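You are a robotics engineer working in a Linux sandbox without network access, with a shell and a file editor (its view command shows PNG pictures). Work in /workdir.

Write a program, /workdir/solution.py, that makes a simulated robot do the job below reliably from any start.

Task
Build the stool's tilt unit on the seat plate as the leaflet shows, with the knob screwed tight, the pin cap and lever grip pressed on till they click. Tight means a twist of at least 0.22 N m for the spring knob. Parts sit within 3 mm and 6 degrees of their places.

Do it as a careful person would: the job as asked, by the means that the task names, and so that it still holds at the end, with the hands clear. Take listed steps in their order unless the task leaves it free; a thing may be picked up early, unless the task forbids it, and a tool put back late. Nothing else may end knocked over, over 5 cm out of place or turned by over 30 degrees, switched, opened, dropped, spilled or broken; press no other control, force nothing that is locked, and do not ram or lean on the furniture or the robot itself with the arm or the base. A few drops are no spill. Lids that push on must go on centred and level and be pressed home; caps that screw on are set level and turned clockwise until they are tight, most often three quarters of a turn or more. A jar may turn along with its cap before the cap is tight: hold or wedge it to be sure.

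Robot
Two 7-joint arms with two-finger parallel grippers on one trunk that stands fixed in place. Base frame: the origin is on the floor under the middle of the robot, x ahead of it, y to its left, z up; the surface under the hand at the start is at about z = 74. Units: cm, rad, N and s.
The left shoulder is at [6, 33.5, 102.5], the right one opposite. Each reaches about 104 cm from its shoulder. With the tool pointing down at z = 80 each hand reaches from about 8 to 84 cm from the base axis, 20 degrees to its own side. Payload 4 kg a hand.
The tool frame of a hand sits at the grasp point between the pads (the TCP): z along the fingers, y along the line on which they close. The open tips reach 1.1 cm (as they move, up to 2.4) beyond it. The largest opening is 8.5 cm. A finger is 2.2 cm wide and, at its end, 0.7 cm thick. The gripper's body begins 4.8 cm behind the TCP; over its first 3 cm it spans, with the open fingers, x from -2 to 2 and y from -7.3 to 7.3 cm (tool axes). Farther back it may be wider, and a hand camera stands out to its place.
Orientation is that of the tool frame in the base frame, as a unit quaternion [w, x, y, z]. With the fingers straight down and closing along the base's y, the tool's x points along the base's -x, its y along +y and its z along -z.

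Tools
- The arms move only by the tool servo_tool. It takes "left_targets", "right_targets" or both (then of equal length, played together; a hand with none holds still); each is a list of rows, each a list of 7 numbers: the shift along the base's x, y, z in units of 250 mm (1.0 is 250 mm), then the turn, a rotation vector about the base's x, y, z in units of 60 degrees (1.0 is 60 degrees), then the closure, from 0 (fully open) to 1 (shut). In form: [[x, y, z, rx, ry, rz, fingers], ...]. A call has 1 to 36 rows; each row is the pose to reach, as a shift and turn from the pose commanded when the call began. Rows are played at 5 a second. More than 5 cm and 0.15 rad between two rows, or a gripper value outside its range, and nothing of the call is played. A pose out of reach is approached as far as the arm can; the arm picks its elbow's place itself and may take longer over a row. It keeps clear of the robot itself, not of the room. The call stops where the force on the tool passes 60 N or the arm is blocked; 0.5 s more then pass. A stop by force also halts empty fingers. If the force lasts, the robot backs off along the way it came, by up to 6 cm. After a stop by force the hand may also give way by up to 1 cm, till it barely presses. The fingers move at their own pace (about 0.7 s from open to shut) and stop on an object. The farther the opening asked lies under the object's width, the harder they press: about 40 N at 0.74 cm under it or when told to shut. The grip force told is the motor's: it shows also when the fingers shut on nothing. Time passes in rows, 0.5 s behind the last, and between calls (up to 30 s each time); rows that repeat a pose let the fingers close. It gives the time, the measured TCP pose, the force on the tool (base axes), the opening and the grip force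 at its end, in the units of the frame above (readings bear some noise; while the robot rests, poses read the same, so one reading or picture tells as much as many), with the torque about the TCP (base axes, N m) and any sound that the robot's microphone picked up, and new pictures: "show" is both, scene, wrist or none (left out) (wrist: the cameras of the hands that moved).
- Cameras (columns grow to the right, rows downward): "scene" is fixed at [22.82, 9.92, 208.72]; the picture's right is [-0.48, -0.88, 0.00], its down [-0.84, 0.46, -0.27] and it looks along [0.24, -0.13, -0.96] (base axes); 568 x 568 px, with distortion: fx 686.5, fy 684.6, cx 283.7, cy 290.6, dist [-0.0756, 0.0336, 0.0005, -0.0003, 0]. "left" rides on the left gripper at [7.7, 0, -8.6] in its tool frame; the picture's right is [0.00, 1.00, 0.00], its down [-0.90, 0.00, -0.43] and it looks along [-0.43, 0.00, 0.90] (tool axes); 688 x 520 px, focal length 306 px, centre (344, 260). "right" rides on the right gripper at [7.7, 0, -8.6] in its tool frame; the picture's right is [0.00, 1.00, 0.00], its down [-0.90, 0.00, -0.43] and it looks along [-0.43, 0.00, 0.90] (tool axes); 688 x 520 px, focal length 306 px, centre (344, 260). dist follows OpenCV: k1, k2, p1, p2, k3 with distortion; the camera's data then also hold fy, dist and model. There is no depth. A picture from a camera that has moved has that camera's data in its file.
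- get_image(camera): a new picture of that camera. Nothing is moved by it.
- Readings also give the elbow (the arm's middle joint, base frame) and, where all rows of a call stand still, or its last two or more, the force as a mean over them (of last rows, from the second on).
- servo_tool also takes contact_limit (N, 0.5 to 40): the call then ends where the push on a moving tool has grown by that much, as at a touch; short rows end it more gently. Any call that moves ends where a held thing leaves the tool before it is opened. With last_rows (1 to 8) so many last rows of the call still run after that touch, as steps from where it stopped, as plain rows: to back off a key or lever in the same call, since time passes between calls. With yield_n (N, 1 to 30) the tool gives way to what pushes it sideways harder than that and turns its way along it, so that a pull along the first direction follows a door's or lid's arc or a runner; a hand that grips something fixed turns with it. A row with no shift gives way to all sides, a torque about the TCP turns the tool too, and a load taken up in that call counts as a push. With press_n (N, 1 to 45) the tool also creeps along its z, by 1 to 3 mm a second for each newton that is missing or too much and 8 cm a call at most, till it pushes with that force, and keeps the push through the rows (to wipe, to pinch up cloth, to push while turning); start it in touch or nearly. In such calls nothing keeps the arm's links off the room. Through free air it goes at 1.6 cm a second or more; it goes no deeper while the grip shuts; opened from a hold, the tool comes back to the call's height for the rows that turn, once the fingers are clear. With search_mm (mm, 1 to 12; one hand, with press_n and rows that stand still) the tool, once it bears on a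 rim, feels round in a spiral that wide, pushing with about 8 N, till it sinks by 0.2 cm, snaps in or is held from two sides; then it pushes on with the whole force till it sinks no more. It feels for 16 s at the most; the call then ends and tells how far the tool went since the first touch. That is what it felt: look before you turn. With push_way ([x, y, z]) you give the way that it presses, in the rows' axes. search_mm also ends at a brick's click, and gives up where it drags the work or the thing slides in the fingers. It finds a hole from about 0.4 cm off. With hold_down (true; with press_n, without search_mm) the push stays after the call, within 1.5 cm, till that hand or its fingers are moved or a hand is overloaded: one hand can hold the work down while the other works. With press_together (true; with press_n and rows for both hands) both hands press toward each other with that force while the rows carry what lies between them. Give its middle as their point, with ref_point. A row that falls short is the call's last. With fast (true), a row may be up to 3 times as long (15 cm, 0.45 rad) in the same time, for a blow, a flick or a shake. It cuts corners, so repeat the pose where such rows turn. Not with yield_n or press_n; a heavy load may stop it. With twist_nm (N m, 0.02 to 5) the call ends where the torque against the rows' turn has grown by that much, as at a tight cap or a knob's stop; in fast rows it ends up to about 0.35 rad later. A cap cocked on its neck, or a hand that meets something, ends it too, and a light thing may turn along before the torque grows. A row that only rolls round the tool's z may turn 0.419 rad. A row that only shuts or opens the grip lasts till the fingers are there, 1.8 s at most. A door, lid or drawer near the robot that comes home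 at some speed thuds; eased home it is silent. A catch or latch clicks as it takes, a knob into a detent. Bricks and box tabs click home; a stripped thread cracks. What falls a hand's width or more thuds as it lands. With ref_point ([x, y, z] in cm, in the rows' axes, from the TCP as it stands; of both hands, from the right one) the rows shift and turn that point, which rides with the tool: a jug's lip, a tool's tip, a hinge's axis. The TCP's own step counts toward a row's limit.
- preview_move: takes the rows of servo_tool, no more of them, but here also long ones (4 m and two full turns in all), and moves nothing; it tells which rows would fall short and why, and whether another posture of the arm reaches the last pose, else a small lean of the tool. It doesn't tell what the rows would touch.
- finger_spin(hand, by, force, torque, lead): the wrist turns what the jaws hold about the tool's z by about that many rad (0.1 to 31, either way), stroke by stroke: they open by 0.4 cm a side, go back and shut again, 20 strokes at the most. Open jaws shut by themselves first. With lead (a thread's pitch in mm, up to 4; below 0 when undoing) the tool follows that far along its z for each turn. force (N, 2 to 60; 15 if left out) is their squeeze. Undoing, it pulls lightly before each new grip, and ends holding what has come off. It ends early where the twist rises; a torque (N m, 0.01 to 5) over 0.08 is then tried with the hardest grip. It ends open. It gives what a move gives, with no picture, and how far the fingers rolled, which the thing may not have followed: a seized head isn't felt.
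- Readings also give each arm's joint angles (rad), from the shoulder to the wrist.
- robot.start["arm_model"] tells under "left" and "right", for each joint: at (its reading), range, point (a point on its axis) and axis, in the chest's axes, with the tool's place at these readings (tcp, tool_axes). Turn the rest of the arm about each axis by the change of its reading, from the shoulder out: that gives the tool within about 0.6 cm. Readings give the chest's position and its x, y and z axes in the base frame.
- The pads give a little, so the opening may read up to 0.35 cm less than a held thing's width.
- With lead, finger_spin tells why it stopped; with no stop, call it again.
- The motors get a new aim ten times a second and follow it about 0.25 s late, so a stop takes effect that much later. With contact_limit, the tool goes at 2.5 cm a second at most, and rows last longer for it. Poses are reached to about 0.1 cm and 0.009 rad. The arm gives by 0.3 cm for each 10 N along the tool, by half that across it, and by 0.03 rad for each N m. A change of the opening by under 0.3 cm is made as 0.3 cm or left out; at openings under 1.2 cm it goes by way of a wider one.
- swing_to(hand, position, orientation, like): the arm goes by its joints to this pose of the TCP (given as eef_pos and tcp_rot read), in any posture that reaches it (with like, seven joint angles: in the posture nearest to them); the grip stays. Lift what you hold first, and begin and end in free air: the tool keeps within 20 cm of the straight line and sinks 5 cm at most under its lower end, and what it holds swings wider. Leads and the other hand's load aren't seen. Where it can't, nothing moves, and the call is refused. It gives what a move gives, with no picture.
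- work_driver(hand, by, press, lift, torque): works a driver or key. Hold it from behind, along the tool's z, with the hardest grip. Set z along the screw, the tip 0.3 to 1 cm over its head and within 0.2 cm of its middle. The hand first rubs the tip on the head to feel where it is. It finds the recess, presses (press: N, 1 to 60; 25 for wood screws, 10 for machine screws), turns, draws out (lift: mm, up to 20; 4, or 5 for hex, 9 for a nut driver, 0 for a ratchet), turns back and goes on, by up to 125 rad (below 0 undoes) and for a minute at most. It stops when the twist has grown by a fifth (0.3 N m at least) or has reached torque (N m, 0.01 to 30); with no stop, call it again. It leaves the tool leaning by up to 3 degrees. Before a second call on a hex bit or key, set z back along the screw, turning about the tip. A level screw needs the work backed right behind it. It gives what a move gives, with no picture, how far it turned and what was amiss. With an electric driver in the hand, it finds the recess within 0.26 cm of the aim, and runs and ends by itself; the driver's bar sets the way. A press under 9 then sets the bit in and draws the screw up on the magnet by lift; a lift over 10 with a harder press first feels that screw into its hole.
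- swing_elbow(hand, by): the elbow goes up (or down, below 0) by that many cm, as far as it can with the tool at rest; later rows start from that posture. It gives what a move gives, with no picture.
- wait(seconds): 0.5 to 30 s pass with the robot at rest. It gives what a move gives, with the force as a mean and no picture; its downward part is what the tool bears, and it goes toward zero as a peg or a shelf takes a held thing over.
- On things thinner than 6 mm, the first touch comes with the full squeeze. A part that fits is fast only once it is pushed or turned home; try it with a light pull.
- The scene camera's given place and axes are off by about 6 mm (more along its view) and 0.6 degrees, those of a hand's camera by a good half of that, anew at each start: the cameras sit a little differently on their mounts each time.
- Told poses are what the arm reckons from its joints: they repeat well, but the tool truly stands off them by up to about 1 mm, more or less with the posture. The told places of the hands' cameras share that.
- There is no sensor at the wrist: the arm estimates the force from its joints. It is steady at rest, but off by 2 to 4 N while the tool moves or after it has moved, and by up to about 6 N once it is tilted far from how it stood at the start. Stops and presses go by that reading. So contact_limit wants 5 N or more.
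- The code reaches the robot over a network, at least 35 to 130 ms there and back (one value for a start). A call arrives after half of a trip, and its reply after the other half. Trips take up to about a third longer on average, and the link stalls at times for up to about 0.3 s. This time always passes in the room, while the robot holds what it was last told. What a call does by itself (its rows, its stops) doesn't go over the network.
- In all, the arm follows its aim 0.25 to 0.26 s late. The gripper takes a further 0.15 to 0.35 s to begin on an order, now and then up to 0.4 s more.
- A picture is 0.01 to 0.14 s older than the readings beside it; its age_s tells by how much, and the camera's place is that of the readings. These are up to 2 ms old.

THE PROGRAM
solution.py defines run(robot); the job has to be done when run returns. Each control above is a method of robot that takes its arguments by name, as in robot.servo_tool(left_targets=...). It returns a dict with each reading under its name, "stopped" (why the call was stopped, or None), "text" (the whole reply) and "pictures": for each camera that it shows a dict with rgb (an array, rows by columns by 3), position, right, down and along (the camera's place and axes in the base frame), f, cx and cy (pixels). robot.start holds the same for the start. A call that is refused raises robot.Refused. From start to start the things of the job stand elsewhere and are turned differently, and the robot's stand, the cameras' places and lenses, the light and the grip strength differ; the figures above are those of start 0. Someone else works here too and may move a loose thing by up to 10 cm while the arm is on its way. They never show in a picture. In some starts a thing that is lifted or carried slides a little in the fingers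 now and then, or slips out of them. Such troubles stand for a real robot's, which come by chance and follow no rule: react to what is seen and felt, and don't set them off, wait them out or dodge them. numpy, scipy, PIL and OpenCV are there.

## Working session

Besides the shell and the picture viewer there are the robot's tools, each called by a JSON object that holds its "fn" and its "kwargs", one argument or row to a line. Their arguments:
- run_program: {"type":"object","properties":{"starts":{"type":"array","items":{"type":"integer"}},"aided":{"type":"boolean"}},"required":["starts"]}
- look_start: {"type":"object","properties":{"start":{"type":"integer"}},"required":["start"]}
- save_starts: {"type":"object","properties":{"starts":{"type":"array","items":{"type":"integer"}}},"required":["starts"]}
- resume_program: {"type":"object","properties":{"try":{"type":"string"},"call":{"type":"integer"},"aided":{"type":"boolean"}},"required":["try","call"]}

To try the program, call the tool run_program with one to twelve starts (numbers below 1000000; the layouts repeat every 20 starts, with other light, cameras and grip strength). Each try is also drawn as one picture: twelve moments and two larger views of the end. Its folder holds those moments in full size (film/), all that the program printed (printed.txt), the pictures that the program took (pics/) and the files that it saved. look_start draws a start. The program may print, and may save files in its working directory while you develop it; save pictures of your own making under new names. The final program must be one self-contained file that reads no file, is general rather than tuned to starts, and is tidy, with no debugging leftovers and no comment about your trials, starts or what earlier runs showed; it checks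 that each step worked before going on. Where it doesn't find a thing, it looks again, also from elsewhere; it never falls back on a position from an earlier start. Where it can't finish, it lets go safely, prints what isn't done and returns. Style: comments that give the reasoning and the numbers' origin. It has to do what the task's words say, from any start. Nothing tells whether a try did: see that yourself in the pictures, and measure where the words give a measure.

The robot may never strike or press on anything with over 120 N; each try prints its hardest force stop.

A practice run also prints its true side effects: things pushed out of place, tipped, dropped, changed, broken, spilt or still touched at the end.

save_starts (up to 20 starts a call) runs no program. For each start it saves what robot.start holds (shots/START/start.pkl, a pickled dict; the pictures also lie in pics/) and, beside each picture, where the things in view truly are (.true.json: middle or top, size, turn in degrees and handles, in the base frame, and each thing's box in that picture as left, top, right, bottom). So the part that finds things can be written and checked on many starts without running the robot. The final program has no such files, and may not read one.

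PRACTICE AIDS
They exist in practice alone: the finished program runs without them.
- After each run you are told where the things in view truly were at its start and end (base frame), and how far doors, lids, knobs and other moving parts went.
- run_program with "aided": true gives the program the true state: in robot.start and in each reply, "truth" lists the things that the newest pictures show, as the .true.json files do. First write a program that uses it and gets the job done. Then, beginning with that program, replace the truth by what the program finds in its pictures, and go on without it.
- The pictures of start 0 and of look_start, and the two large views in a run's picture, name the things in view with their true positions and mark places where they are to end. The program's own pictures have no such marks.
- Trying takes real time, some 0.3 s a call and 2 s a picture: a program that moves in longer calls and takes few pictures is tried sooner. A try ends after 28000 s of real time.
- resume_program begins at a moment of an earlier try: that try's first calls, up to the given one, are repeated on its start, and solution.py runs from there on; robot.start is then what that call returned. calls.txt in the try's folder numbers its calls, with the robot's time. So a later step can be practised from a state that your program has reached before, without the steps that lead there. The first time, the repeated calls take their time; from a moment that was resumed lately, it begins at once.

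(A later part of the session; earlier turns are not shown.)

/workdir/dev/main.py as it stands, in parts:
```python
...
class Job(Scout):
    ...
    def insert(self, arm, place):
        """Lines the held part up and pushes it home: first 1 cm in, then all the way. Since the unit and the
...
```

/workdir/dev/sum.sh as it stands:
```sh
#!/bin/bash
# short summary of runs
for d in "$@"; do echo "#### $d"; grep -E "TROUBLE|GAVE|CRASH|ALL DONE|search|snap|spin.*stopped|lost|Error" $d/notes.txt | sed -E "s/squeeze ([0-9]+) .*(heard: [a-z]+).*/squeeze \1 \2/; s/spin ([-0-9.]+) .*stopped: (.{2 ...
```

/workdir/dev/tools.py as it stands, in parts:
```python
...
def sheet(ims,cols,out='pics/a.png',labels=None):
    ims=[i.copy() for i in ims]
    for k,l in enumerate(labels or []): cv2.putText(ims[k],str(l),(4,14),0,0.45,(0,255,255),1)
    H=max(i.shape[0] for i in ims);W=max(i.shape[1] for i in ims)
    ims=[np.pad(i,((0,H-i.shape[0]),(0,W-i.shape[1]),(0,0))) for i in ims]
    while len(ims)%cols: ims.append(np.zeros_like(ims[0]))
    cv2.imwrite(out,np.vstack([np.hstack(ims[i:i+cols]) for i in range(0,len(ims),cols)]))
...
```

{"fn": "run_program", "kwargs": {
  "starts": [41,50,52,57,59,63,71,73,78,64,67,76]
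}}

```text
start 41: the program ran to its end; ended at 1209 s after 444 calls; force stops 0; side effects: none; picture: runs/028_start41/film.png
truly, at the start (base frame, cm): rubber stop middle [53.5, -6.6, 75.4], turned 130.0 degrees; rubber stop middle [74.3, 32.7, 75.4], turned -54.0 degrees; rubber stop middle [64.7, 18.9, 75.4], turned -90.0 degrees; rocker housing middle [50.0, 27.2, 76.4], turned -162.0 degrees; pivot pin middle [75.6, 24.8, 76.8], turned 0.0 degrees; lift sleeve middle [47.3, -3.5, 76.9], turned -139.0 degrees; spring seat middle [68.9, -22.6, 75.6], turned 41.0 degrees; coil spring middle [59.2, -24.7, 76.9], turned -138.0 degrees; spring disc middle [78.2, -12.6, 76.0], turned -90.0 degrees; lever rod middle [50.7, -16.6, 76.8], turned -180.0 degrees; pin cap middle [56.1, -21.8, 76.8], turned 0.0 degrees; spring knob middle [81.9, -24.6, 76.2], turned 150.0 degrees; lever grip middle [56.1, -12.5, 76.8], turned 0.0 degrees; orange t-shirt middle [66.8, -46.4, 76.4], its own corners (two of the hem, then the upper outer ends) [[48.0, -46.7, 74.2], [64.3, -43.7, 74.1], [56.7, -37.8, 74.1], [66.2, -58.3, 76.5]], the middle of its top edge [66.2, -42.3, 78.8], 21% lying open; seat plate middle [64.7, 3.4, 80.3], turned -90.0 degrees
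truly, at the end (base frame, cm): rocker housing middle [64.9, 3.3, 77.8], turned -90.0 degrees; pivot pin middle [65.3, 3.4, 77.8], turned -180.0 degrees; lift sleeve middle [69.2, 3.3, 78.9], turned -122.0 degrees; spring seat middle [58.9, 3.4, 80.0], turned -17.0 degrees; coil spring middle [58.8, 3.4, 82.1], turned 169.0 degrees; lever rod middle [72.2, -2.1, 77.7], turned 173.0 degrees; pin cap middle [65.3, -0.5, 77.8], turned 0.0 degrees; spring knob middle [58.8, 3.4, 85.7], turned -34.0 degrees; lever grip middle [72.2, -9.2, 77.5], turned 7.0 degrees; orange t-shirt middle [66.8, -46.4, 76.4], its own corners (two of the hem, then the upper outer ends) [[48.0, -46.7, 74.2], [64.3, -43.7, 74.1], [56.7, -37.8, 74.1], [66.2, -58.3, 76.5]], the middle of its top edge [66.2, -42.3, 78.8], 21% lying open

start 50: the program ran to its end; ended at 1186 s after 433 calls; force stops 0; side effects: none; picture: runs/028_start50/film.png
truly, at the start (base frame, cm): rubber stop middle [47.6, 15.5, 75.4], turned -141.0 degrees; rubber stop middle [49.7, 2.9, 75.4], turned 34.0 degrees; rubber stop middle [83.8, 23.7, 75.4], turned 121.0 degrees; rocker housing middle [56.0, 21.9, 76.4], turned -107.0 degrees; pivot pin middle [75.6, 17.7, 76.8], turned 0.0 degrees; lift sleeve middle [54.2, -34.2, 76.9], turned 155.0 degrees; spring seat middle [49.2, -11.3, 75.6], turned 117.0 degrees; coil spring middle [68.8, -27.4, 76.9], turned -95.0 degrees; spring disc middle [78.2, -19.7, 76.0], turned -90.0 degrees; lever rod middle [50.7, -23.7, 76.8], turned -180.0 degrees; pin cap middle [56.1, -28.9, 76.8], turned 0.0 degrees; spring knob middle [80.9, -28.4, 76.2], turned -128.0 degrees; lever grip middle [56.1, -19.6, 76.8], turned 0.0 degrees; seat plate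 middle [64.7, -3.7, 80.3], turned -90.0 degrees; tilt kit board middle [75.7, -3.7, 75.4], turned -90.0 degrees
truly, at the end (base frame, cm): rocker housing middle [64.7, -3.8, 77.8], turned -90.0 degrees; pivot pin middle [65.2, -3.7, 77.8], turned -180.0 degrees; lift sleeve middle [69.0, -3.7, 78.9], turned 145.0 degrees; spring seat middle [58.7, -3.8, 80.0], turned 76.0 degrees; coil spring middle [58.7, -3.7, 82.1], turned 86.0 degrees; lever rod middle [72.0, -9.1, 77.7], turned 174.0 degrees; pin cap middle [65.2, -7.6, 77.8], turned 0.0 degrees; spring knob middle [58.7, -3.7, 85.7], turned -5.0 degrees; lever grip middle [72.1, -16.2, 77.5], turned 7.0 degrees; orange t-shirt middle [66.8, -53.4, 76.4], its own corners (two of the hem, then the upper outer ends) [[48.0, -53.8, 74.2], [64.3, -50.7, 74.1], [56.7, -44.9, 74.1], [66.2, -65.3, 76.5]], the middle of its top edge [66.2, -49.4, 78.8], 21% lying open

start 52: the program ran to its end; ended at 1129 s after 427 calls; force stops 0; side effects: none; picture: runs/028_start52/film.png
truly, at the start (base frame, cm): rubber stop middle [47.4, -4.6, 75.4], turned -41.0 degrees; rubber stop middle [54.6, 33.0, 75.4], turned 129.0 degrees; rubber stop middle [73.1, 32.2, 75.4], turned -5.0 degrees; rocker housing middle [51.0, 20.7, 76.4], turned -52.0 degrees; pivot pin middle [75.6, 24.8, 76.8], turned 0.0 degrees; lift sleeve middle [63.2, -10.1, 76.9], turned -90.0 degrees; spring seat middle [63.2, -17.1, 75.6], turned -90.0 degrees; coil spring middle [72.2, -16.5, 76.9], turned 78.0 degrees; spring disc middle [78.2, -12.6, 76.0], turned -90.0 degrees; lever rod middle [50.7, -16.6, 76.8], turned -180.0 degrees; pin cap middle [56.1, -21.8, 76.8], turned 0.0 degrees; spring knob middle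 [75.7, -25.5, 76.2], turned 64.0 degrees; lever grip middle [56.1, -12.5, 76.8], turned 0.0 degrees; seat plate middle [64.7, 3.4, 80.3], turned -90.0 degrees; orange t-shirt middle [66.8, -46.4, 76.4], its own corners (two of the hem, then the upper outer ends) [[48.0, -46.7, 74.2], [64.3, -43.7, 74.1], [56.7, -37.8, 74.1], [66.2, -58.3, 76.5]], the middle of its top edge [66.2, -42.3, 78.8], 21% lying open
truly, at the end (base frame, cm): rocker housing middle [64.5, 3.3, 77.8], turned -90.0 degrees; pivot pin middle [65.0, 3.3, 77.8], turned -180.0 degrees; lift sleeve middle [68.7, 3.2, 78.9], turned -98.0 degrees; spring seat middle [58.4, 3.4, 80.0], turned -127.0 degrees; coil spring middle [58.4, 3.3, 82.1], turned -102.0 degrees; lever rod middle [71.8, -2.2, 77.7], turned 174.0 degrees; pin cap middle [65.0, -0.6, 77.8], turned -180.0 degrees; spring knob middle [58.4, 3.3, 85.7], turned 28.0 degrees; lever grip middle [72.0, -9.3, 77.5], turned 8.0 degrees; orange t-shirt middle [66.8, -46.4, 76.4], its own corners (two of the hem, then the upper outer ends) [[48.0, -46.7, 74.2], [64.3, -43.7, 74.1], [56.7, -37.8, 74.1], [66.2, -58.3, 76.5]], the middle of its top edge [66.2, -42.3, 78.8], 21% lying open

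start 57: the program ran to its end; ended at 1270 s after 497 calls; force stops 0; side effects: none; picture: runs/028_start57/film.png
truly, at the start (base frame, cm): rubber stop middle [53.0, 22.1, 75.4], turned 118.0 degrees; rubber stop middle [46.9, 29.2, 75.4], turned -4.0 degrees; rubber stop middle [74.0, 24.0, 75.4], turned 144.0 degrees; rocker housing middle [60.2, 35.5, 76.4], turned -90.0 degrees; pivot pin middle [75.6, 31.9, 76.8], turned 0.0 degrees; lift sleeve middle [69.8, -11.4, 76.9], turned -146.0 degrees; spring seat middle [46.7, 4.9, 75.6], turned -156.0 degrees; coil spring middle [63.2, -17.0, 76.9], turned -90.0 degrees; spring disc middle [78.2, -5.5, 76.0], turned -90.0 degrees; lever rod middle [50.7, -9.5, 76.8], turned -180.0 degrees; pin cap middle [56.1, -14.7, 76.8], turned 0.0 degrees; spring knob middle [84.1, -19.7, 76.2], turned -69.0 degrees; lever grip middle [56.1, -5.4, 76.8], turned 0.0 degrees; seat plate middle [64.7, 10.5, 80.3], turned -90.0 degrees; tilt kit board middle [75.7, 10.5, 75.4], turned -90.0 degrees; orange t-shirt middle [66.8, -39.3, 76.4], its own corners (two of the hem, then the upper outer ends) [[48.0, -39.7, 74.2], [64.3, -36.6, 74.1], [56.7, -30.7, 74.1], [66.2, -51.2, 76.5]], the middle of its top edge [66.2, -35.2, 78.8], 21% lying open
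truly, at the end (base frame, cm): rocker housing middle [64.8, 10.5, 77.8], turned -89.0 degrees; pivot pin middle [65.3, 10.5, 77.8], turned 1.0 degrees; lift sleeve middle [69.1, 10.6, 78.9], turned -167.0 degrees; spring seat middle [58.9, 10.4, 80.0], turned -81.0 degrees; coil spring middle [58.9, 10.5, 82.1], turned 110.0 degrees; lever rod middle [72.2, 5.2, 77.7], turned 174.0 degrees; pin cap middle [65.4, 6.6, 77.8], turned 1.0 degrees; spring knob middle [58.8, 10.4, 85.7], turned -160.0 degrees; lever grip middle [72.4, -1.9, 77.5], turned 7.0 degrees; orange t-shirt middle [66.8, -39.3, 76.4], its own corners (two of the hem, then the upper outer ends) [[48.0, -39.7, 74.2], [64.3, -36.6, 74.1], [56.7, -30.7, 74.1], [66.2, -51.2, 76.5]], the middle of its top edge [66.2, -35.2, 78.8], 21% lying open

start 59: the program ran to its end; ended at 1206 s after 438 calls; force stops 0; side effects: none; picture: runs/028_start59/film.png
truly, at the start (base frame, cm): rubber stop middle [46.5, -18.5, 75.4], turned 144.0 degrees; rubber stop middle [61.0, 7.4, 75.4], turned -145.0 degrees; rubber stop middle [66.0, 19.2, 75.4], turned -128.0 degrees; rocker housing middle [52.3, 12.0, 76.4], turned -46.0 degrees; pivot pin middle [75.6, 10.7, 76.8], turned 0.0 degrees; lift sleeve middle [63.2, -24.2, 76.9], turned -90.0 degrees; spring seat middle [63.0, -36.3, 75.6], turned -55.0 degrees; coil spring middle [84.6, -40.7, 76.9], turned 157.0 degrees; spring disc middle [78.2, -26.7, 76.0], turned -90.0 degrees; lever rod middle [50.7, -30.7, 76.8], turned -180.0 degrees; pin cap middle [56.1, -35.9, 76.8], turned 0.0 degrees; spring knob middle [74.8, -34.1, 76.2], turned -156.0 degrees; lever grip middle [56.1, -26.6, 76.8], turned 0.0 degrees; seat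 plate middle [64.7, -10.7, 80.3], turned -90.0 degrees; orange t-shirt middle [66.8, -60.5, 76.4], its own corners (two of the hem, then the upper outer ends) [[48.0, -60.9, 74.2], [64.3, -57.8, 74.1], [56.7, -51.9, 74.1], [66.2, -72.4, 76.5]], the middle of its top edge [66.2, -56.4, 78.8], 21% lying open; tilt kit board middle [75.7, -10.7, 75.4], turned -90.0 degrees
truly, at the end (base frame, cm): rubber stop middle [71.9, -12.7, 75.8], turned 7.0 degrees; rubber stop middle [72.0, -9.8, 75.8], turned -110.0 degrees; rocker housing middle [64.8, -11.0, 77.8], turned -92.0 degrees; pivot pin middle [65.2, -11.1, 77.8], turned -2.0 degrees; lift sleeve middle [69.1, -11.2, 78.9], turned -59.0 degrees; spring seat middle [58.8, -10.9, 80.0], turned -147.0 degrees; coil spring middle [58.9, -10.8, 82.1], turned 121.0 degrees; lever rod middle [71.9, -16.7, 77.7], turned 171.0 degrees; pin cap middle [65.1, -15.0, 77.8], turned -2.0 degrees; spring knob middle [58.8, -10.8, 85.7], turned 133.0 degrees; lever grip middle [71.6, -23.8, 77.5], turned 5.0 degrees; orange t-shirt middle [66.8, -60.5, 76.4], its own corners (two of the hem, then the upper outer ends) [[48.0, -60.9, 74.2], [64.3, -57.8, 74.1], [56.7, -51.9, 74.1], [66.2, -72.4, 76.5]], the middle of its top edge [66.2, -56.4, 78.8], 21% lying open

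start 63: the program ran to its end; ended at 1465 s after 502 calls; force stops 0; side effects: none; picture: runs/028_start63/film.png
truly, at the start (base frame, cm): rubber stop middle [44.5, 12.5, 74.5], turned 66.0 degrees; rubber stop middle [47.2, 1.2, 75.4], turned -62.0 degrees; rubber stop middle [44.6, 4.9, 75.0], turned -84.0 degrees; rocker housing middle [60.2, 21.3, 76.4], turned -90.0 degrees; pivot pin middle [75.6, 17.7, 76.8], turned 0.0 degrees; lift sleeve middle [63.2, -17.2, 76.9], turned -90.0 degrees; spring seat middle [67.9, -24.2, 75.6], turned 137.0 degrees; coil spring middle [48.8, -12.0, 76.9], turned 6.0 degrees; spring disc middle [78.2, -19.7, 76.0], turned -90.0 degrees; lever rod middle [50.7, -23.7, 76.8], turned -180.0 degrees; pin cap middle [56.1, -28.9, 76.8], turned 0.0 degrees; spring knob middle [82.8, -29.5, 76.2], turned 26.0 degrees; lever grip middle [56.1, -19.6, 76.8], turned 0.0 degrees; seat plate middle [64.7, -3.7, 80.3], turned -90.0 degrees; tilt kit board middle [75.7, -3.7, 75.4], turned -90.0 degrees; orange t-shirt middle [66.8, -53.4, 76.4], its own corners (two of the hem, then the upper outer ends) [[48.0, -53.8, 74.2], [64.3, -50.7, 74.1], [56.7, -44.9, 74.1], [66.2, -65.3, 76.5]], the middle of its top edge [66.2, -49.4, 78.8], 21% lying open
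truly, at the end (base frame, cm): rocker housing middle [64.6, -3.7, 77.8], turned -90.0 degrees; pivot pin middle [65.1, -3.7, 77.8], turned 180.0 degrees; lift sleeve middle [68.9, -3.6, 78.9], turned 104.0 degrees; spring seat middle [58.6, -3.7, 80.0], turned 77.0 degrees; coil spring middle [58.6, -3.8, 82.1], turned 39.0 degrees; lever rod middle [71.9, -9.1, 77.7], turned 173.0 degrees; pin cap middle [65.1, -7.6, 77.8], turned 0.0 degrees; spring knob middle [58.6, -3.7, 85.7], turned -23.0 degrees; lever grip middle [71.9, -16.2, 77.5], turned 7.0 degrees; orange t-shirt middle [66.8, -53.4, 76.4], its own corners (two of the hem, then the upper outer ends) [[48.0, -53.8, 74.2], [64.3, -50.7, 74.1], [56.7, -44.9, 74.1], [66.2, -65.3, 76.5]], the middle of its top edge [66.2, -49.4, 78.8], 21% lying open

start 71: the program ran to its end; ended at 1247 s after 425 calls; force stops 0; side effects: none; picture: runs/028_start71/film.png
truly, at the start (base frame, cm): rubber stop middle [51.1, -7.9, 75.4], turned 83.0 degrees; rubber stop middle [51.3, 10.5, 75.4], turned 89.0 degrees; rubber stop middle [87.5, 25.6, 75.4], turned -27.0 degrees; rocker housing middle [63.7, 24.9, 76.4], turned -90.0 degrees; pivot pin middle [79.1, 21.3, 76.8], turned 0.0 degrees; lift sleeve middle [66.7, -13.6, 76.9], turned -90.0 degrees; spring seat middle [72.2, -20.2, 75.6], turned 25.0 degrees; coil spring middle [66.7, -27.6, 76.9], turned -90.0 degrees; spring disc middle [81.7, -16.1, 76.0], turned -90.0 degrees; lever rod middle [54.2, -20.1, 76.8], turned -180.0 degrees; pin cap middle [59.6, -25.3, 76.8], turned 0.0 degrees; spring knob middle [79.6, -31.9, 76.0], turned -77.0 degrees; lever grip middle [59.6, -16.0, 76.8], turned 0.0 degrees; orange t-shirt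 middle [70.3, -49.9, 76.4], its own corners (two of the hem, then the upper outer ends) [[51.5, -50.3, 74.2], [67.8, -47.2, 74.1], [60.3, -41.3, 74.1], [69.7, -61.8, 76.5]], the middle of its top edge [69.7, -45.8, 78.8], 21% lying open; seat plate middle [68.2, -0.1, 80.3], turned -90.0 degrees; tilt kit board middle [79.2, -0.1, 75.4], turned -90.0 degrees
truly, at the end (base frame, cm): rocker housing middle [68.3, -0.2, 77.8], turned -90.0 degrees; pivot pin middle [68.7, -0.2, 77.8], turned 0.0 degrees; lift sleeve middle [72.5, -0.2, 78.9], turned 45.0 degrees; spring seat middle [62.3, -0.1, 80.0], turned 130.0 degrees; coil spring middle [62.3, 0.0, 82.1], turned -127.0 degrees; lever rod middle [75.6, -5.7, 77.7], turned 173.0 degrees; pin cap middle [68.7, -4.1, 77.8], turned 0.0 degrees; spring knob middle [62.3, -0.1, 85.7], turned 121.0 degrees; lever grip middle [75.6, -12.8, 77.5], turned 7.0 degrees; orange t-shirt middle [70.3, -49.9, 76.4], its own corners (two of the hem, then the upper outer ends) [[51.5, -50.3, 74.2], [67.8, -47.2, 74.1], [60.3, -41.3, 74.1], [69.7, -61.8, 76.5]], the middle of its top edge [69.7, -45.8, 78.8], 21% lying open

start 73: the program ran to its end; ended at 1250 s after 465 calls; force stops 0; side effects: none; picture: runs/028_start73/film.png
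truly, at the start (base frame, cm): rubber stop middle [46.2, 22.1, 75.4], turned -140.0 degrees; rubber stop middle [51.1, -5.7, 75.4], turned -19.0 degrees; rubber stop middle [44.9, 6.4, 74.9], turned 77.0 degrees; rocker housing middle [56.5, 31.0, 76.4], turned 114.0 degrees; pivot pin middle [75.6, 24.8, 76.8], turned 0.0 degrees; lift sleeve middle [46.5, 13.6, 76.9], turned 86.0 degrees; spring seat middle [68.2, -20.5, 75.6], turned -127.0 degrees; coil spring middle [63.2, -24.1, 76.9], turned -90.0 degrees; spring disc middle [78.2, -12.6, 76.0], turned -90.0 degrees; lever rod middle [50.7, -16.6, 76.8], turned -180.0 degrees; pin cap middle [56.1, -21.8, 76.8], turned 0.0 degrees; spring knob middle [79.3, -23.3, 76.2], turned -179.0 degrees; lever grip middle [56.1, -12.5, 76.8], turned 0.0 degrees; seat plate middle [64.7, 3.4, 80.3], turned -90.0 degrees; orange t-shirt middle [66.8, -46.4, 76.4], its own corners (two of the hem, then the upper outer ends) [[48.0, -46.7, 74.2], [64.3, -43.7, 74.1], [56.7, -37.8, 74.1], [66.2, -58.3, 76.5]], the middle of its top edge [66.2, -42.3, 78.8], 21% lying open; tilt kit board middle [75.7, 3.4, 75.4], turned -90.0 degrees
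truly, at the end (base frame, cm): rocker housing middle [64.8, 3.6, 77.8], turned -89.0 degrees; pivot pin middle [65.3, 3.6, 77.8], turned -179.0 degrees; lift sleeve middle [69.1, 3.7, 78.9], turned 169.0 degrees; spring seat middle [58.8, 3.6, 80.0], turned 165.0 degrees; coil spring middle [58.7, 3.6, 82.1], turned -132.0 degrees; lever rod middle [72.1, -1.7, 77.7], turned 173.0 degrees; pin cap middle [65.3, -0.3, 77.8], turned -179.0 degrees; spring knob middle [58.7, 3.6, 85.7], turned -26.0 degrees; lever grip middle [72.1, -8.8, 77.5], turned 7.0 degrees; orange t-shirt middle [66.8, -46.4, 76.4], its own corners (two of the hem, then the upper outer ends) [[48.0, -46.7, 74.2], [64.3, -43.7, 74.1], [56.7, -37.8, 74.1], [66.2, -58.3, 76.5]], the middle of its top edge [66.2, -42.3, 78.8], 21% lying open

start 78: the program ran to its end; ended at 1223 s after 443 calls; force stops 0; side effects: none; picture: runs/028_start78/film.png
truly, at the start (base frame, cm): rubber stop middle [51.8, 7.7, 75.4], turned -50.0 degrees; rubber stop middle [48.1, 16.5, 74.5], turned 13.0 degrees; rubber stop middle [50.4, 22.8, 75.4], turned -53.0 degrees; rocker housing middle [63.7, 24.9, 76.4], turned -90.0 degrees; pivot pin middle [79.1, 21.3, 76.8], turned 0.0 degrees; lift sleeve middle [68.7, -24.7, 76.9], turned 158.0 degrees; spring seat middle [72.5, -19.4, 75.6], turned -103.0 degrees; coil spring middle [57.3, -30.7, 76.9], turned -175.0 degrees; spring disc middle [81.7, -16.1, 76.0], turned -90.0 degrees; lever rod middle [54.2, -20.1, 76.8], turned -180.0 degrees; pin cap middle [59.6, -25.3, 76.8], turned 0.0 degrees; spring knob middle [86.1, -29.8, 76.2], turned 75.0 degrees; lever grip middle [59.6, -16.0, 76.8], turned 0.0 degrees; orange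 t-shirt middle [70.3, -49.9, 76.4], its own corners (two of the hem, then the upper outer ends) [[51.5, -50.3, 74.2], [67.8, -47.2, 74.1], [60.3, -41.3, 74.1], [69.7, -61.8, 76.5]], the middle of its top edge [69.7, -45.8, 78.8], 21% lying open; seat plate middle [68.2, -0.1, 80.3], turned -90.0 degrees
truly, at the end (base frame, cm): rocker housing middle [68.4, 0.2, 77.8], turned -89.0 degrees; pivot pin middle [68.9, 0.2, 77.8], turned 1.0 degrees; lift sleeve middle [72.7, 0.3, 78.9], turned 114.0 degrees; spring seat middle [62.4, 0.1, 80.0], turned -55.0 degrees; coil spring middle [62.4, 0.2, 82.1], turned 122.0 degrees; lever rod middle [75.8, -5.1, 77.7], turned 175.0 degrees; pin cap middle [69.0, -3.7, 77.8], turned 2.0 degrees; spring knob middle [62.3, 0.0, 85.7], turned 148.0 degrees; lever grip middle [76.0, -12.2, 77.5], turned 6.0 degrees; orange t-shirt middle [70.3, -49.9, 76.4], its own corners (two of the hem, then the upper outer ends) [[51.5, -50.3, 74.2], [67.8, -47.2, 74.1], [60.3, -41.3, 74.1], [69.7, -61.8, 76.5]], the middle of its top edge [69.7, -45.8, 78.8], 21% lying open

start 64: the program ran to its end; ended at 1321 s after 467 calls; force stops 0; side effects: none; picture: runs/028_start64/film.png
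truly, at the start (base frame, cm): rubber stop middle [43.2, -7.3, 74.5], turned -43.0 degrees; rubber stop middle [49.5, 16.0, 75.4], turned -38.0 degrees; rubber stop middle [77.5, 28.4, 75.0], turned -5.0 degrees; rocker housing middle [60.2, 21.3, 76.4], turned -90.0 degrees; pivot pin middle [75.6, 17.7, 76.8], turned 0.0 degrees; lift sleeve middle [80.7, -26.9, 76.9], turned -116.0 degrees; spring seat middle [70.3, -25.3, 75.6], turned 53.0 degrees; coil spring middle [83.6, -38.0, 75.5], turned -170.0 degrees; spring disc middle [78.2, -19.7, 76.0], turned -90.0 degrees; lever rod middle [50.7, -23.7, 76.8], turned -180.0 degrees; pin cap middle [56.1, -28.9, 76.8], turned 0.0 degrees; spring knob middle [75.2, -32.2, 76.2], turned -36.0 degrees; lever grip middle [56.1, -19.6, 76.8], turned 0.0 degrees; seat plate middle [64.7, -3.7, 80.3], turned -90.0 degrees; tilt kit board middle [75.7, -3.7, 75.4], turned -90.0 degrees; orange t-shirt middle [66.8, -53.4, 76.4], its own corners (two of the hem, then the upper outer ends) [[48.0, -53.8, 74.2], [64.3, -50.7, 74.1], [56.7, -44.9, 74.1], [66.2, -65.3, 76.5]], the middle of its top edge [66.2, -49.4, 78.8], 21% lying open
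truly, at the end (base frame, cm): rubber stop middle [72.0, -2.6, 75.8], turned 33.0 degrees; rocker housing middle [64.9, -4.0, 77.8], turned -91.0 degrees; pivot pin middle [65.3, -4.0, 77.8], turned 179.0 degrees; lift sleeve middle [69.1, -4.1, 78.9], turned -29.0 degrees; spring seat middle [58.9, -3.8, 80.0], turned 91.0 degrees; coil spring middle [58.9, -3.8, 82.1], turned -61.0 degrees; spring disc middle [58.9, -3.8, 84.2], turned -154.0 degrees; lever rod middle [72.1, -9.5, 77.7], turned 172.0 degrees; spring knob middle [58.9, -3.8, 85.7], turned 92.0 degrees; lever grip middle [72.0, -16.6, 77.5], turned 6.0 degrees; orange t-shirt middle [66.8, -53.4, 76.4], its own corners (two of the hem, then the upper outer ends) [[48.0, -53.8, 74.2], [64.3, -50.7, 74.1], [56.7, -44.9, 74.1], [66.2, -65.3, 76.5]], the middle of its top edge [66.2, -49.4, 78.8], 21% lying open

start 67: the program ran to its end; ended at 1178 s after 437 calls; force stops 0; side effects: none; picture: runs/028_start67/film.png
truly, at the start (base frame, cm): rubber stop middle [50.8, 13.4, 75.4], turned -4.0 degrees; rubber stop middle [62.2, 15.4, 75.4], turned -90.0 degrees; rubber stop middle [68.2, 15.4, 75.4], turned -90.0 degrees; rocker housing middle [63.7, 24.9, 76.4], turned -90.0 degrees; pivot pin middle [79.1, 21.3, 76.8], turned 0.0 degrees; lift sleeve middle [50.0, 5.3, 76.9], turned 167.0 degrees; spring seat middle [62.3, -32.0, 75.3], turned -55.0 degrees; coil spring middle [49.7, -10.4, 76.9], turned 124.0 degrees; spring disc middle [81.7, -16.1, 76.0], turned -90.0 degrees; lever rod middle [54.2, -20.1, 76.8], turned -180.0 degrees; pin cap middle [59.6, -25.3, 76.8], turned 0.0 degrees; spring knob middle [84.6, -26.0, 76.2], turned -76.0 degrees;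 lever grip middle [59.6, -16.0, 76.8], turned 0.0 degrees; seat plate middle [68.2, -0.1, 80.3], turned -90.0 degrees; tilt kit board middle [79.2, -0.1, 75.4], turned -90.0 degrees; orange t-shirt middle [70.3, -49.9, 76.4], its own corners (two of the hem, then the upper outer ends) [[51.5, -50.3, 74.2], [67.8, -47.2, 74.1], [60.3, -41.3, 74.1], [69.7, -61.8, 76.5]], the middle of its top edge [69.7, -45.8, 78.8], 21% lying open
truly, at the end (base frame, cm): rocker housing middle [68.6, -0.1, 77.8], turned -90.0 degrees; pivot pin middle [69.1, -0.2, 77.8], turned 0.0 degrees; lift sleeve middle [72.8, -0.2, 78.9], turned -85.0 degrees; spring seat middle [62.6, -0.1, 80.0], turned -3.0 degrees; coil spring middle [62.5, -0.1, 82.1], turned -89.0 degrees; lever rod middle [75.9, -5.6, 77.7], turned 173.0 degrees; pin cap middle [69.0, -4.1, 77.8], turned 0.0 degrees; spring knob middle [62.6, -0.1, 85.7], turned -63.0 degrees; lever grip middle [75.9, -12.7, 77.5], turned 7.0 degrees; orange t-shirt middle [70.3, -49.9, 76.4], its own corners (two of the hem, then the upper outer ends) [[51.5, -50.3, 74.2], [67.8, -47.2, 74.1], [60.3, -41.3, 74.1], [69.7, -61.8, 76.5]], the middle of its top edge [69.7, -45.8, 78.8], 21% lying open

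start 76: the program ran to its end; ended at 1466 s after 505 calls; force stops 0; side effects: none; picture: runs/028_start76/film.png
truly, at the start (base frame, cm): rubber stop middle [47.4, 0.8, 75.4], turned 174.0 degrees; rubber stop middle [81.8, 28.4, 74.7], turned 119.0 degrees; rubber stop middle [50.8, -13.2, 75.4], turned -114.0 degrees; rocker housing middle [51.4, 22.5, 76.4], turned 62.0 degrees; pivot pin middle [75.6, 17.7, 76.8], turned 0.0 degrees; lift sleeve middle [69.2, -28.1, 76.9], turned -138.0 degrees; spring seat middle [47.1, -33.8, 75.6], turned 137.0 degrees; coil spring middle [70.3, -22.1, 76.9], turned 133.0 degrees; spring disc middle [78.2, -19.7, 76.0], turned -90.0 degrees; lever rod middle [50.7, -23.7, 76.8], turned -180.0 degrees; pin cap middle [56.1, -28.9, 76.8], turned 0.0 degrees; spring knob middle [83.4, -35.4, 76.0], turned 28.0 degrees; lever grip middle [56.1, -19.6, 76.8], turned 0.0 degrees; seat plate middle [64.7, -3.7, 80.3], turned -90.0 degrees; orange t-shirt middle [66.8, -53.4, 76.4], its own corners (two of the hem, then the upper outer ends) [[48.0, -53.8, 74.2], [64.3, -50.7, 74.1], [56.7, -44.9, 74.1], [66.2, -65.3, 76.5]], the middle of its top edge [66.2, -49.4, 78.8], 21% lying open
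truly, at the end (base frame, cm): rocker housing middle [64.8, -3.8, 77.8], turned -90.0 degrees; pivot pin middle [65.2, -3.8, 77.8], turned 0.0 degrees; lift sleeve middle [69.1, -3.7, 78.9], turned -125.0 degrees; spring seat middle [58.8, -3.7, 80.0], turned -54.0 degrees; coil spring middle [58.9, -3.7, 82.1], turned -178.0 degrees; lever rod middle [72.0, -9.2, 77.7], turned 172.0 degrees; pin cap middle [65.2, -7.6, 77.8], turned 0.0 degrees; spring knob middle [58.8, -3.7, 85.7], turned -5.0 degrees; lever grip middle [72.0, -16.3, 77.5], turned 6.0 degrees; orange t-shirt middle [66.8, -53.4, 76.4], its own corners (two of the hem, then the upper outer ends) [[48.0, -53.8, 74.2], [64.3, -50.7, 74.1], [56.7, -44.9, 74.1], [66.2, -65.3, 76.5]], the middle of its top edge [66.2, -49.4, 78.8], 21% lying open
```

```bash
cd /workdir && W=170 bash dev/sum.sh runs/028_start*
```

```text
#### runs/028_start41
[177 649s] search cap 0.72 [-0.51 -0.07 -0.07] [0. 1. 0.] 
[208 757s] squeeze 25 heard: snap
[327 1103s] search knob 0.56 [ 0.02 -0.09  0.01] [0. 0. 1.] 
[351 2059s] spin 0.52 the twist at the wri
[433 2676s] squeeze 25 heard: snap
[442 2739s] ALL DONE 
#### runs/028_start50
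[204 788s] squeeze 30 heard: snap
[325 1117s] search knob 0.57 [-0.09 -0.01  0.01] [0. 0. 1.] 
[349 2071s] spin -0.29 the twist at the wri
[421 2314s] squeeze 20 heard: snap
[431 2375s] ALL DONE 
#### runs/028_start52
[64 311s] search stop 0.77 [-3.67 -5.98  0.02] [-0. -0.  1.] 
[76 335s] search stop 0.78 [-3.61 -5.99  0.03] [-0. -0.  1.] 
[219 728s] squeeze 20 heard: snap
[335 1907s] spin 0.23 the twist at the wri
[416 2518s] squeeze 20 heard: snap
[425 2581s] ALL DONE 
#### runs/028_start57
[145 547s] TROUBLE the stop does not go in [[], []] 
[167 587s] search stop 0.66 [-0.06  0.28 -0.41] [-0. -0.  1.] 
[269 874s] squeeze 30 heard: snap
[387 1198s] search knob 0.59 [-0.01  0.08 -0.  ] [0. 0. 1.] 
[411 2079s] spin 0.17 the twist at the wri
[485 2364s] squeeze 30 heard: snap
[495 2423s] ALL DONE 
#### runs/028_start59
[110 435s] TROUBLE the stop does not sit in its place [[], []] 
[126 474s] search stop 0.61 [-0.05 -0.4   0.31] [ 0.01 -0.58  0.81] 
[240 778s] squeeze 20 heard: snap
[354 1947s] spin 0.14 the twist at the wri
[427 2260s] squeeze 30 heard: snap
[436 2320s] ALL DONE 
#### runs/028_start63
[63 354s] search stop 0.76 [ 1.6  -8.08  0.02] [-0. -0.  1.] 
[75 389s] search stop 0.76 [ 1.62 -8.07  0.03] [-0. -0.  1.] 
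[145 622s] search stop 0.76 [-0.16  0.35 -0.7 ] [-0. -0.  1.] 
[242 931s] squeeze 25 heard: snap
[352 1270s] search knob 0.52 [0.01 0.05 0.03] [ 0. -0.  1.] 
[368 1305s] search knob 0.53 [-0.01 -0.02 -0.01] [ 0. -0.  1.] 
[394 1366s] search knob 0.57 [0.03 0.15 0.02] [0. 0. 1.] 
[418 2411s] spin 0.37 the twist at the wri
[491 2673s] squeeze 25 heard: snap
[500 2720s] ALL DONE 
#### runs/028_start64
[114 551s] search stop 0.76 [ 0.   -0.05 -0.49] [-0. -0.  1.] 
[151 641s] search housing 0.85 [ 4.44 -5.49  0.05] [-0.   -0.01  1.  ] 
[163 674s] search housing 0.77 [ 4.43 -5.47  0.07] [-0. -0.  1.] 
[241 928s] squeeze 30 heard: snap
[342 1231s] TROUBLE the knob slipped out of the fingers [[], ['stopped in row 11 (right hand): the held thing left the tool; the commanded pose is now the measured one']]
[360 1278s] search knob 0.56 [ 1.35 -2.31 -5.66] [ 0. -0.  1.] 
[383 2125s] spin 0.22 the twist at the wri
[455 2399s] squeeze 20 heard: snap
[465 2456s] ALL DONE 
#### runs/028_start67
[194 701s] squeeze 30 heard: snap
[240 848s] search seat 0.75 [ 0.05  0.02 -0.06] [-0.01 -0.35  0.94] 
[330 1095s] search knob 0.57 [0.02 0.14 0.06] [ 0. -0.  1.] 
[354 2060s] spin 0.56 the twist at the wri
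[426 2326s] squeeze 25 heard: snap
[435 2383s] ALL DONE 
#### runs/028_start71
[186 707s] squeeze 30 heard: snap
[291 1046s] search knob 0.48 [-0.01 -0.01  0.02] [ 0.01 -0.4   0.92] 
[318 1125s] search knob 0.57 [-0.05 -0.08 -0.1 ] [0. 0. 1.] 
[342 2061s] spin 0.16 the twist at the wri
[413 2335s] squeeze 20 heard: snap
[423 2403s] ALL DONE 
#### runs/028_start73
[54 328s] search stop 0.65 [ 0.08 -0.02  0.06] [-0.65 -0.02  0.76] 
[213 797s] squeeze 20 heard: snap
[321 1104s] search knob 0.53 [-0.04 -0.03  0.01] [0. 0. 1.] 
[347 1158s] search knob 0.57 [ 0.09  0.03 -0.02] [0. 0. 1.] 
[371 2082s] spin 0.65 the twist at the wri
[454 2653s] squeeze 30 heard: snap
[463 2716s] ALL DONE 
#### runs/028_start76
[55 333s] search stop 0.68 [ 0.03 -0.03 -0.04] [-0.05  0.27  0.96] 
[122 503s] search stop 0.7 [ 0.18  0.01 -0.33] [-0. -0.  1.] 
[122 517s] TROUBLE the fingers can't get at the stop [[], []] 
[138 556s] search stop 0.68 [-0.02 -0.03  0.  ] [-0. -0.  1.] 
[234 853s] squeeze 20 heard: snap
[301 1066s] search spring 0.64 [ 1.19 -5.02  0.01] [ 0. -0.  1.] 
[354 1193s] search knob 0.54 [-0.16  0.05  0.12] [ 0.01 -0.39  0.92] 
[370 1242s] search knob 0.52 [ 0.03 -0.01 -0.03] [ 0.01 -0.39  0.92] 
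[396 1313s] search knob 0.57 [ 0.02  0.02 -0.05] [0. 0. 1.] 
[420 2280s] spin 0.27 the twist at the wri
[494 2545s] squeeze 30 heard: snap
[503 2594s] ALL DONE 
#### runs/028_start78
[182 737s] squeeze 25 heard: snap
[294 1084s] search knob 0.5 [-0.06  0.01  0.  ] [0. 0. 1.] 
[321 1161s] search knob 0.5 [0.05 0.11 0.02] [0. 0. 1.] 
[345 2103s] spin 0.47 the twist at the wri
[432 2658s] squeeze 25 heard: snap
[441 2720s] ALL DONE 
```

```bash
cd /workdir && cat dev/n.sh; grep -h "spin" runs/028_start{41,73,50}/notes.txt | cut -c1-420; echo; W=190 bash dev/n.sh runs/028_start57 112 180
```

```text
#!/bin/bash
grep -vE "\] (${X:-held}) " $1/notes.txt | awk -F'[[ ]' -v a=$2 -v b=$3 '$2>=a && $2<=b' | sed -E 's/stopped in row ([0-9]+) \(.*/STOP\1/; s/ [0-9]+s\]/]/' | cut -c1-${W:-170}
[349 1464s] spin 0.66 [-0.2 -1.5 -2.9] 6.77 ['fingers rolled: 15.01', 'strokes: 6'] 
[350 1747s] spin 0.45 [ 1.   0.1 -0.4] 6.77 ['fingers rolled: 12.566', 'strokes: 5'] 
[351 2059s] spin 0.52 [-0.7 -0.8 -0.5] 6.77 ['fingers rolled: 10.21', 'strokes: 6', 'stopped: the twist at the wrist rose to the torque asked for'] 
[369 1515s] spin 0.63 [-0.9 -0.8 -1.8] 6.75 ['fingers rolled: 15.01', 'strokes: 6'] 
[370 1794s] spin 0.57 [-0.8  0.  -2.5] 6.75 ['fingers rolled: 12.566', 'strokes: 5'] 
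[371 2082s] spin 0.65 [-1.7 -1.1 -1.1] 6.75 ['fingers rolled: 10.524', 'strokes: 6', 'stopped: the twist at the wrist rose to the torque asked for'] 
[347 1483s] spin 0.38 [ 0.   0.2 -1.8] 6.63 ['fingers rolled: 13.614', 'strokes: 5'] 
[348 1768s] spin 0.15 [ 1.4  0.6 -0.6] 6.63 ['fingers rolled: 12.566', 'strokes: 5'] 
[349 2071s] spin -0.29 [1.3 1.  0.3] 6.6 ['fingers rolled: 11.449', 'strokes: 6', 'stopped: the twist at the wrist rose to the torque asked for'] 

[112] in 0 [-0.8  0.4  0.7] STOP6
[113] unit 0.73 1 [ 0.03 -0.09] -0.01 
[113] sight stop in hand [-0.03 -0.   -0.27] [  0.04 -37.47   0.01] 0.67 short 0.64 <o113>
[115] unit 0.74 1 [ 0.01 -0.1 ] 0.01 
[115] sight stop in hand [ 0.01 -0.    0.  ] [0.05 0.33 0.05] 0.71 short 1.48 <o115>
[117] in 0 [ 0.4 -0.6  1.9] STOP4
[118] unit 0.78 2 [0.   0.09] -0.05 
[118] sight stop in hand [0.1  0.02 0.01] [-0.01 16.47 -0.01] 0.68 short 1.47 <o118>
[120] unit 0.8 1 [-0.01  0.11] -0.1 
[120] sight stop in hand [-0.   -0.01 -0.  ] [-0.07  0.17 -0.03] 0.69 short 2.02 <o120>
[122] in 0 [-1.7  0.2  0.6] STOP5
[123] unit 0.71 1 [0.07 0.12] -0.18 
[123] sight stop in hand [-0. -0. -0.] [0.01 0.87 0.01] 0.56 short 0.7 <o123>
[125] unit 0.71 1 [0.08 0.14] -0.19 
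[125] sight stop in hand [-0.  0. -0.] [-0.12 -0.1  -0.05] 0.72 short 1.55 <o125>
[127] in 0 [-0.4  0.7  1.6] STOP5
[128] unit 0.71 1 [0.09 0.14] -0.2 
[128] sight stop in hand [ 0.   -0.01 -0.  ] [-0.09  0.19 -0.03] 0.68 short 0.87 <o128>
[130] unit 0.71 1 [0.08 0.14] -0.2 
[130] sight stop in hand [-0.  0. -0.] [-0.12 -0.   -0.05] 0.72 short 1.48 <o130>
[132] in 0 [-0.3  2.3  1.4] STOP5
[133] unit 0.75 2 [0.04 0.03] -0.17 
[133] sight stop in hand [0.01 0.01 0.  ] [-0.01  0.11 -0.01] 0.59 short 0.71 <o133>
[135] unit 0.77 1 [0.05 0.03] -0.15 
[135] sight stop in hand [-0.   -0.01 -0.  ] [-0.15 -0.07 -0.05] 0.72 short 1.52 <o135>
[137] in 0 [-1.4  0.   1. ] STOP5
[138] unit 0.75 1 [0.06 0.05] -0.17 
[138] sight stop in hand [ 0. -0. -0.] [-0.08 -0.07 -0.03] 0.66 short 0.9 <o138>
[140] unit 0.76 1 [0.06 0.04] -0.14 
[140] sight stop in hand [-0. -0. -0.] [-0.05 -0.19 -0.02] 0.71 short 1.48 <o140>
[142] in 0 [0.8 0.9 1.1] STOP5
[143] unit 0.78 1 [0.06 0.03] -0.17 
[143] sight stop in hand [ 0.  0. -0.] [ 0.01 -0.29  0.  ] 0.63 short 0.89 <o143>
[145] unit 0.8 1 [0.05 0.01] -0.1 
[145] TROUBLE the stop does not go in [[], []] 
[145] == STEP 2 left stop 
[148] carried [ 0.01  0.05 -0.04] 0.49 [-0.06  0.78 -0.46  1.69  0.46  0.79  1.07] 
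[149] put [0.05 0.04 0.15] [-0.4  0.1  1.5] 
[155] unit 0.77 1 [ 0.02 -0.04] 0.02 
[167] search stop 0.66 [-0.06  0.28 -0.41] [-0. -0.  1.] 
[167] plan stop left 1.1 [0.   0.   2.03] [ 0.  0. -1.] True 
[171] hover stop [-0.   -0.07  0.04] 0.74 <o171>
[174] grip 1.85 1.98 10.6 [0.5 0.  1.3] 
[177] carried [0.01 0.01 0.01] 0.37 [ 0.19  1.17 -0.44  0.68  0.42  1.34 -1.52] 
[178] unit 0.91 1 [ 0.05 -0.08] 0.0 
[178] sight stop in hand [-0.29 -0.01  0.32] [-0.03 -4.7   0.01] 0.78 short 3.05 <o178>
[180] unit 0.95 1 [ 0.06 -0.11] -0.01 
[180] sight stop in hand [-0.  0. -0.] [0.01 0.12 0.  ] 0.71 short 1.54 <o180>
```

```bash
cd /workdir && W=190 bash dev/n.sh runs/028_start59 85 140; echo ======; W=190 bash dev/n.sh runs/028_start76 95 160
```

```text
[86] grip 1.84 1.98 4.8 [1.2 1.2 0.9] 
[89] carried [-0.04  0.03 -0.06] 0.15 [ 0.35  1.13  0.16  0.71 -0.15  1.31 -1.82] 
[90] unit 0.74 1 [ 0.   -0.03] -0.08 
[90] sight stop in hand [-0.29 -0.01  0.4 ] [-0.12 -5.26  0.21] 0.74 short 3.07 <o090>
[92] unit 0.73 1 [-0.03 -0.05] -0.12 
[92] sight stop in hand [ 0. -0.  0.] [-0.01  0.45  0.01] 0.7 short 1.49 <o092>
[94] in 0 [-1.8  0.2  6.2] None 1.91 [] 
[95] unit 0.71 1 [-0.03 -0.03] -0.1 
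[95] sight stop in hand [-0.02  0.   -0.05] [ 0.04 -0.09  0.  ] 0.55 short 0.15 <o095>
[98] unit 0.76 1 [-0.04 -0.01] -0.1 
[98] placed stop [ 0.02 -0.22  0.27] 1.46 0.23 <o098>
[110] unit 0.76 1 [-0.09 -0.  ] 0.02 
[110] placed stop [ 0.05 -0.1  -0.05] 0.59 0.31 <o110>
[110] TROUBLE the stop does not sit in its place [[], []] 
[110] == STEP 1 right stop 
[114] unit 0.76 1 [-0.06  0.05] -0.1 
[126] search stop 0.61 [-0.05 -0.4   0.31] [ 0.01 -0.58  0.81] 
[126] plan stop right 1.42 [0.   0.   2.22] [ 0.17  0.   -0.98] True 
[130] hover stop [0.03 0.05 0.04] 0.79 <o130>
[133] grip 1.89 1.98 5.2 [-0.9  0.6 -0.4] 
[135] carried [0.01 0.02 0.04] 0.3 [ 0.35  1.11 -0.12  0.77  0.3   1.26 -1.55] 
[136] unit 0.79 1 [-0.03 -0.02] -0.04 
[136] sight stop in hand [-0.01 -0.    0.  ] [-0.04 -0.21 -0.01] 0.64 short 3.58 <o136>
[138] unit 0.89 1 [-0.06  0.01] -0.03 
[138] sight stop in hand [-0.   -0.    0.01] [-0.02 -0.15 -0.01] 0.67 short 1.44 <o138>
[140] in 0 [-0.7  0.1  3.9] None 1.96 [] 
======
[95] unit 0.74 1 [-0.01 -0.04] 0.06 
[95] sight stop in hand [ 0.05  0.02 -0.28] [0.06 0.68 0.02] 0.56 short 0.03 <o095>
[98] unit 0.74 1 [-0.06 -0.03] 0.05 
[98] placed stop [ 0.   -0.    0.13] 1.13 0.76 <o098>
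[98] == STEP 2 left stop 
[98] plan stop left 1.9 [-0.8  0.   2.4] [ 0.34  0.   -0.94] True 
[103] hover stop [ 0.02 -0.04  0.  ] 0.71 <o103>
[108] grip 1.65 1.98 0.0 [ 0.4 -0.8  0.9] 
[122] search stop 0.7 [ 0.18  0.01 -0.33] [-0. -0.  1.] 
[122] TROUBLE the fingers can't get at the stop [[], []] 
[122] == STEP 2 left stop 
[126] unit 0.8 1 [-0.    0.06] -0.03 
[138] search stop 0.68 [-0.02 -0.03  0.  ] [-0. -0.  1.] 
[138] plan stop left 5.81 [-0.44  0.    2.53] [ 0.64  0.   -0.77] True 
[142] hover stop [-0.01  0.12 -0.01] 0.72 <o142>
[145] grip 1.85 1.98 6.3 [-2.5 -0.5  1.9] 
[148] carried [-0.02  0.01  0.05] 0.13 [ 0.05  1.2  -0.45  0.87 -0.32  0.98  1.54] 
[149] unit 0.78 1 [0.   0.13] -0.09 
[149] sight stop in hand [-0.01  0.03 -0.01] [ 0.03 -0.43  0.03] 0.71 short 3.49 <o149>
[151] unit 0.77 1 [0.05 0.17] -0.03 
[151] sight stop in hand [-0. -0. -0.] [ 0.06 -0.38  0.05] 0.73 short 1.52 <o151>
[153] in 0 [-0.6 -1.   5.2] None 1.93 [] 
[154] unit 0.75 1 [0.02 0.18] -0.09 
[154] sight stop in hand [ 0.   -0.01  0.  ] [ 0.01 -0.79  0.02] 0.57 short 0.01 <o154>
[157] unit 0.84 1 [-0.01  0.17] -0.02 
[157] placed stop [0.02 0.01 0.25] 0.46 0.77 <o157>
[157] == STEP 3 housing 
[157] plan housing left 1.16 [-3.47  0.    2.06] [ 0.  0. -1.] True 
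```

```bash
cd /workdir && W=190 X=zzz bash dev/n.sh runs/028_start57 98 118; sed -n 1,60p dev/tools.py | head -70
```

```text
[101] hover stop [0.06 0.01 0.01] 0.76 <o101>
[104] grip 1.85 1.98 9.7 [-0.7 -0.6  1.8] 
[107] carried [-0.02 -0.02  0.  ] 0.13 [ 0.22  1.16 -0.31  0.69  0.29  1.33  0.62] 
[108] unit 0.78 1 [ 0.03 -0.08] -0.01 
[108] held -0.01 0.64 0.77 [-0.01 -0.01  0.27] -3.67 
[108] sight stop in hand [-0.01 -0.01  0.  ] [ 0.   -0.65 -0.  ] 0.64 short 3.38 <o108>
[110] unit 0.75 1 [ 0.02 -0.08] -0.0 
[110] held 0.0 0.63 0.72 [-0.    0.    0.27] -2.76 
[110] sight stop in hand [-0.   -0.    0.01] [ 0.03 -0.36 -0.  ] 0.63 short 1.47 <o110>
[112] in 0 [-0.8  0.4  0.7] STOP6
[113] unit 0.73 1 [ 0.03 -0.09] -0.01 
[113] held 0.12 0.44 0.67 [ 0.18 -0.   -0.21] -37.47 
[113] sight stop in hand [-0.03 -0.   -0.27] [  0.04 -37.47   0.01] 0.67 short 0.64 <o113>
[115] unit 0.74 1 [ 0.01 -0.1 ] 0.01 
[115] held 0.0 0.71 0.72 [ 0.01 -0.   -0.08] 0.59 
[115] sight stop in hand [ 0.01 -0.    0.  ] [0.05 0.33 0.05] 0.71 short 1.48 <o115>
[117] in 0 [ 0.4 -0.6  1.9] STOP4
[118] unit 0.78 2 [0.   0.09] -0.05 
[118] held 0.03 0.52 0.68 [ 0.09  0.02 -0.05] 16.47 
[118] sight stop in hand [0.1  0.02 0.01] [-0.01 16.47 -0.01] 0.68 short 1.47 <o118>
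import sys,pickle,cv2,numpy as np
sys.path.insert(0,'/workdir/dev')
import main as M
np.set_printoptions(suppress=True,linewidth=200,precision=3)
def overlay(view,bodies,centre=None,half=None,size=500,others=(),flip=True,draw=True):
    """crop round centre (3d) with half size (px); edges drawn"""
    if centre is None: centre=bodies[0].T[:3,3]
    c=view.pixel(np.array(centre,float))
    if half is None: half=1.25*bodies[0].shape.radius*view.f[0]/max(M.apply(view.back,centre)[2],3)
    s=size/(2*half)
    A=np.array([[s,0,size/2-s*c[0]],[0,s,size/2-s*c[1]]])
    im=cv2.warpAffine(view.rgb[...,::-1],A,(size,size),flags=cv2.INTER_CUBIC)
    for b in bodies if draw else ():
        m=view.match(b,2,[*bodies,*others])
        if m is None: continue
        for uv,cl,mi in zip(m['uv'],m['clear'],m['miss']):
            p=A@np.r_[uv,1]; good=cl*np.exp(-(mi/1.1)**2)
            cv2.circle(im,(int(p[0]*8),int(p[1]*8)),8,(0,255,0) if good>0.5 else (255,0,255),-1,cv2.LINE_AA,3)
    return np.ascontiguousarray(im[::-1,::-1]) if flip else im
def sheet(ims,cols,out='pics/a.png',labels=None):
    ims=[i.copy() for i in ims]
    for k,l in enumerate(labels or []): cv2.putText(ims[k],str(l),(4,14),0,0.45,(0,255,255),1)
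    H=max(i.shape[0] for i in ims);W=max(i.shape[1] for i in ims)
    ims=[np.pad(i,((0,H-i.shape[0]),(0,W-i.shape[1]),(0,0))) for i in ims]
    while len(ims)%cols: ims.append(np.zeros_like(ims[0]))
    cv2.imwrite(out,np.vstack([np.hstack(ims[i:i+cols]) for i in range(0,len(ims),cols)]))
import json,glob,os,re
NAMES={'rubber stop':'stop','rocker housing':'housing','pivot pin':'pin','lift sleeve':'sleeve','spring seat':'seat','coil spring':'spring','spring disc':'disc','lever rod':'rod','pin cap':'cap','spring knob':'knob','lever grip':'grip'}
def truth(start):
    out=[]
    for f in glob.glob(f'/workdir/shots/{start%20}/pics/*.true.json'):
        for t in json.load(open(f))['things']:
            if t['name'] in NAMES and not any(o['centre']==t['centre'] for o in out): out.append(dict(t,kind=NAMES[t['name']]))
    return out
def survey(d):
    raws,touch=pickle.load(open(d+'/survey.pkl','rb'))
    c=d+'/cal.pkl'
    if not os.path.exists(c):
        mounts={h:np.zeros(6) for h in M.HANDS}
        views=[M.View(p,h,w,mounts[h]) for p,h,w in raws]
        plate=M.Body(M.Shape(M.PLATE.solids[0]), M.find_plate(views[:1], 75.2), (1, 1, 0.3, 1e-4, 1e-4, 0.05))
        M.adjust(views[:1], [plate], (12, 8, 6, 4, 3, 2), cameras=M.MOUNT_SLACK)
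        plate.T[2, 3], plate.slack[2] = touch, 0.001
        M.adjust(views, [plate], (20, 16, 12, 8, 6, 4, 3), cameras=M.ARM_SLACK, mounts=True)
        plate.shape = M.PLATE
        M.adjust(views, [plate], (4, 3, 2, 2, 1.5, 1.5), cameras=M.ARM_SLACK, mounts=True)
        pickle.dump((mounts,[v.error for v in views],plate.T),open(c,'wb'))
    mounts,errors,T=pickle.load(open(c,'rb'))
    views=[M.View(p,h,w,mounts[h]) for p,h,w in raws]
    for v,e in zip(views,errors): v.error=e; v.place()
    pl=M.Body(M.PLATE,T); pl.home=T.copy()
    return views,pl,int(d.split('start')[-1])
SURVEYS=sorted(glob.glob('/workdir/runs/01[01]_start*'))
def load(path):
    class U(pickle.Unpickler):
        def persistent_load(u,k): return None if k in('view','robot') else getattr(M,k) if k in('PLATE','LEAFLET') else M.SHAPES[k]
    return U(open(path,'rb')).load()
def loadview(path):
    raw,mount,error,bodies=pickle.load(open(path,'rb'))
    v=M.View(*raw,mount.copy()); v.error=error; v.place()
```

```bash
cd /workdir && python -c "
import sys; sys.path.insert(0,'dev')
from tools import *
import glob
fs=[glob.glob(f'runs/028_start57/o{n:03d}_*.jpg')[0] for n in (101,108,110,113,115,118,123,128)]+[glob.glob(f'runs/028_start59/o{n:03d}_*.jpg')[0] for n in (90,92,95,98)]
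sheet([cv2.resize(cv2.imread(f),(330,330)) for f in fs],4,labels=[f[-22:] for f in fs])
"
```

```text
(no output)
```

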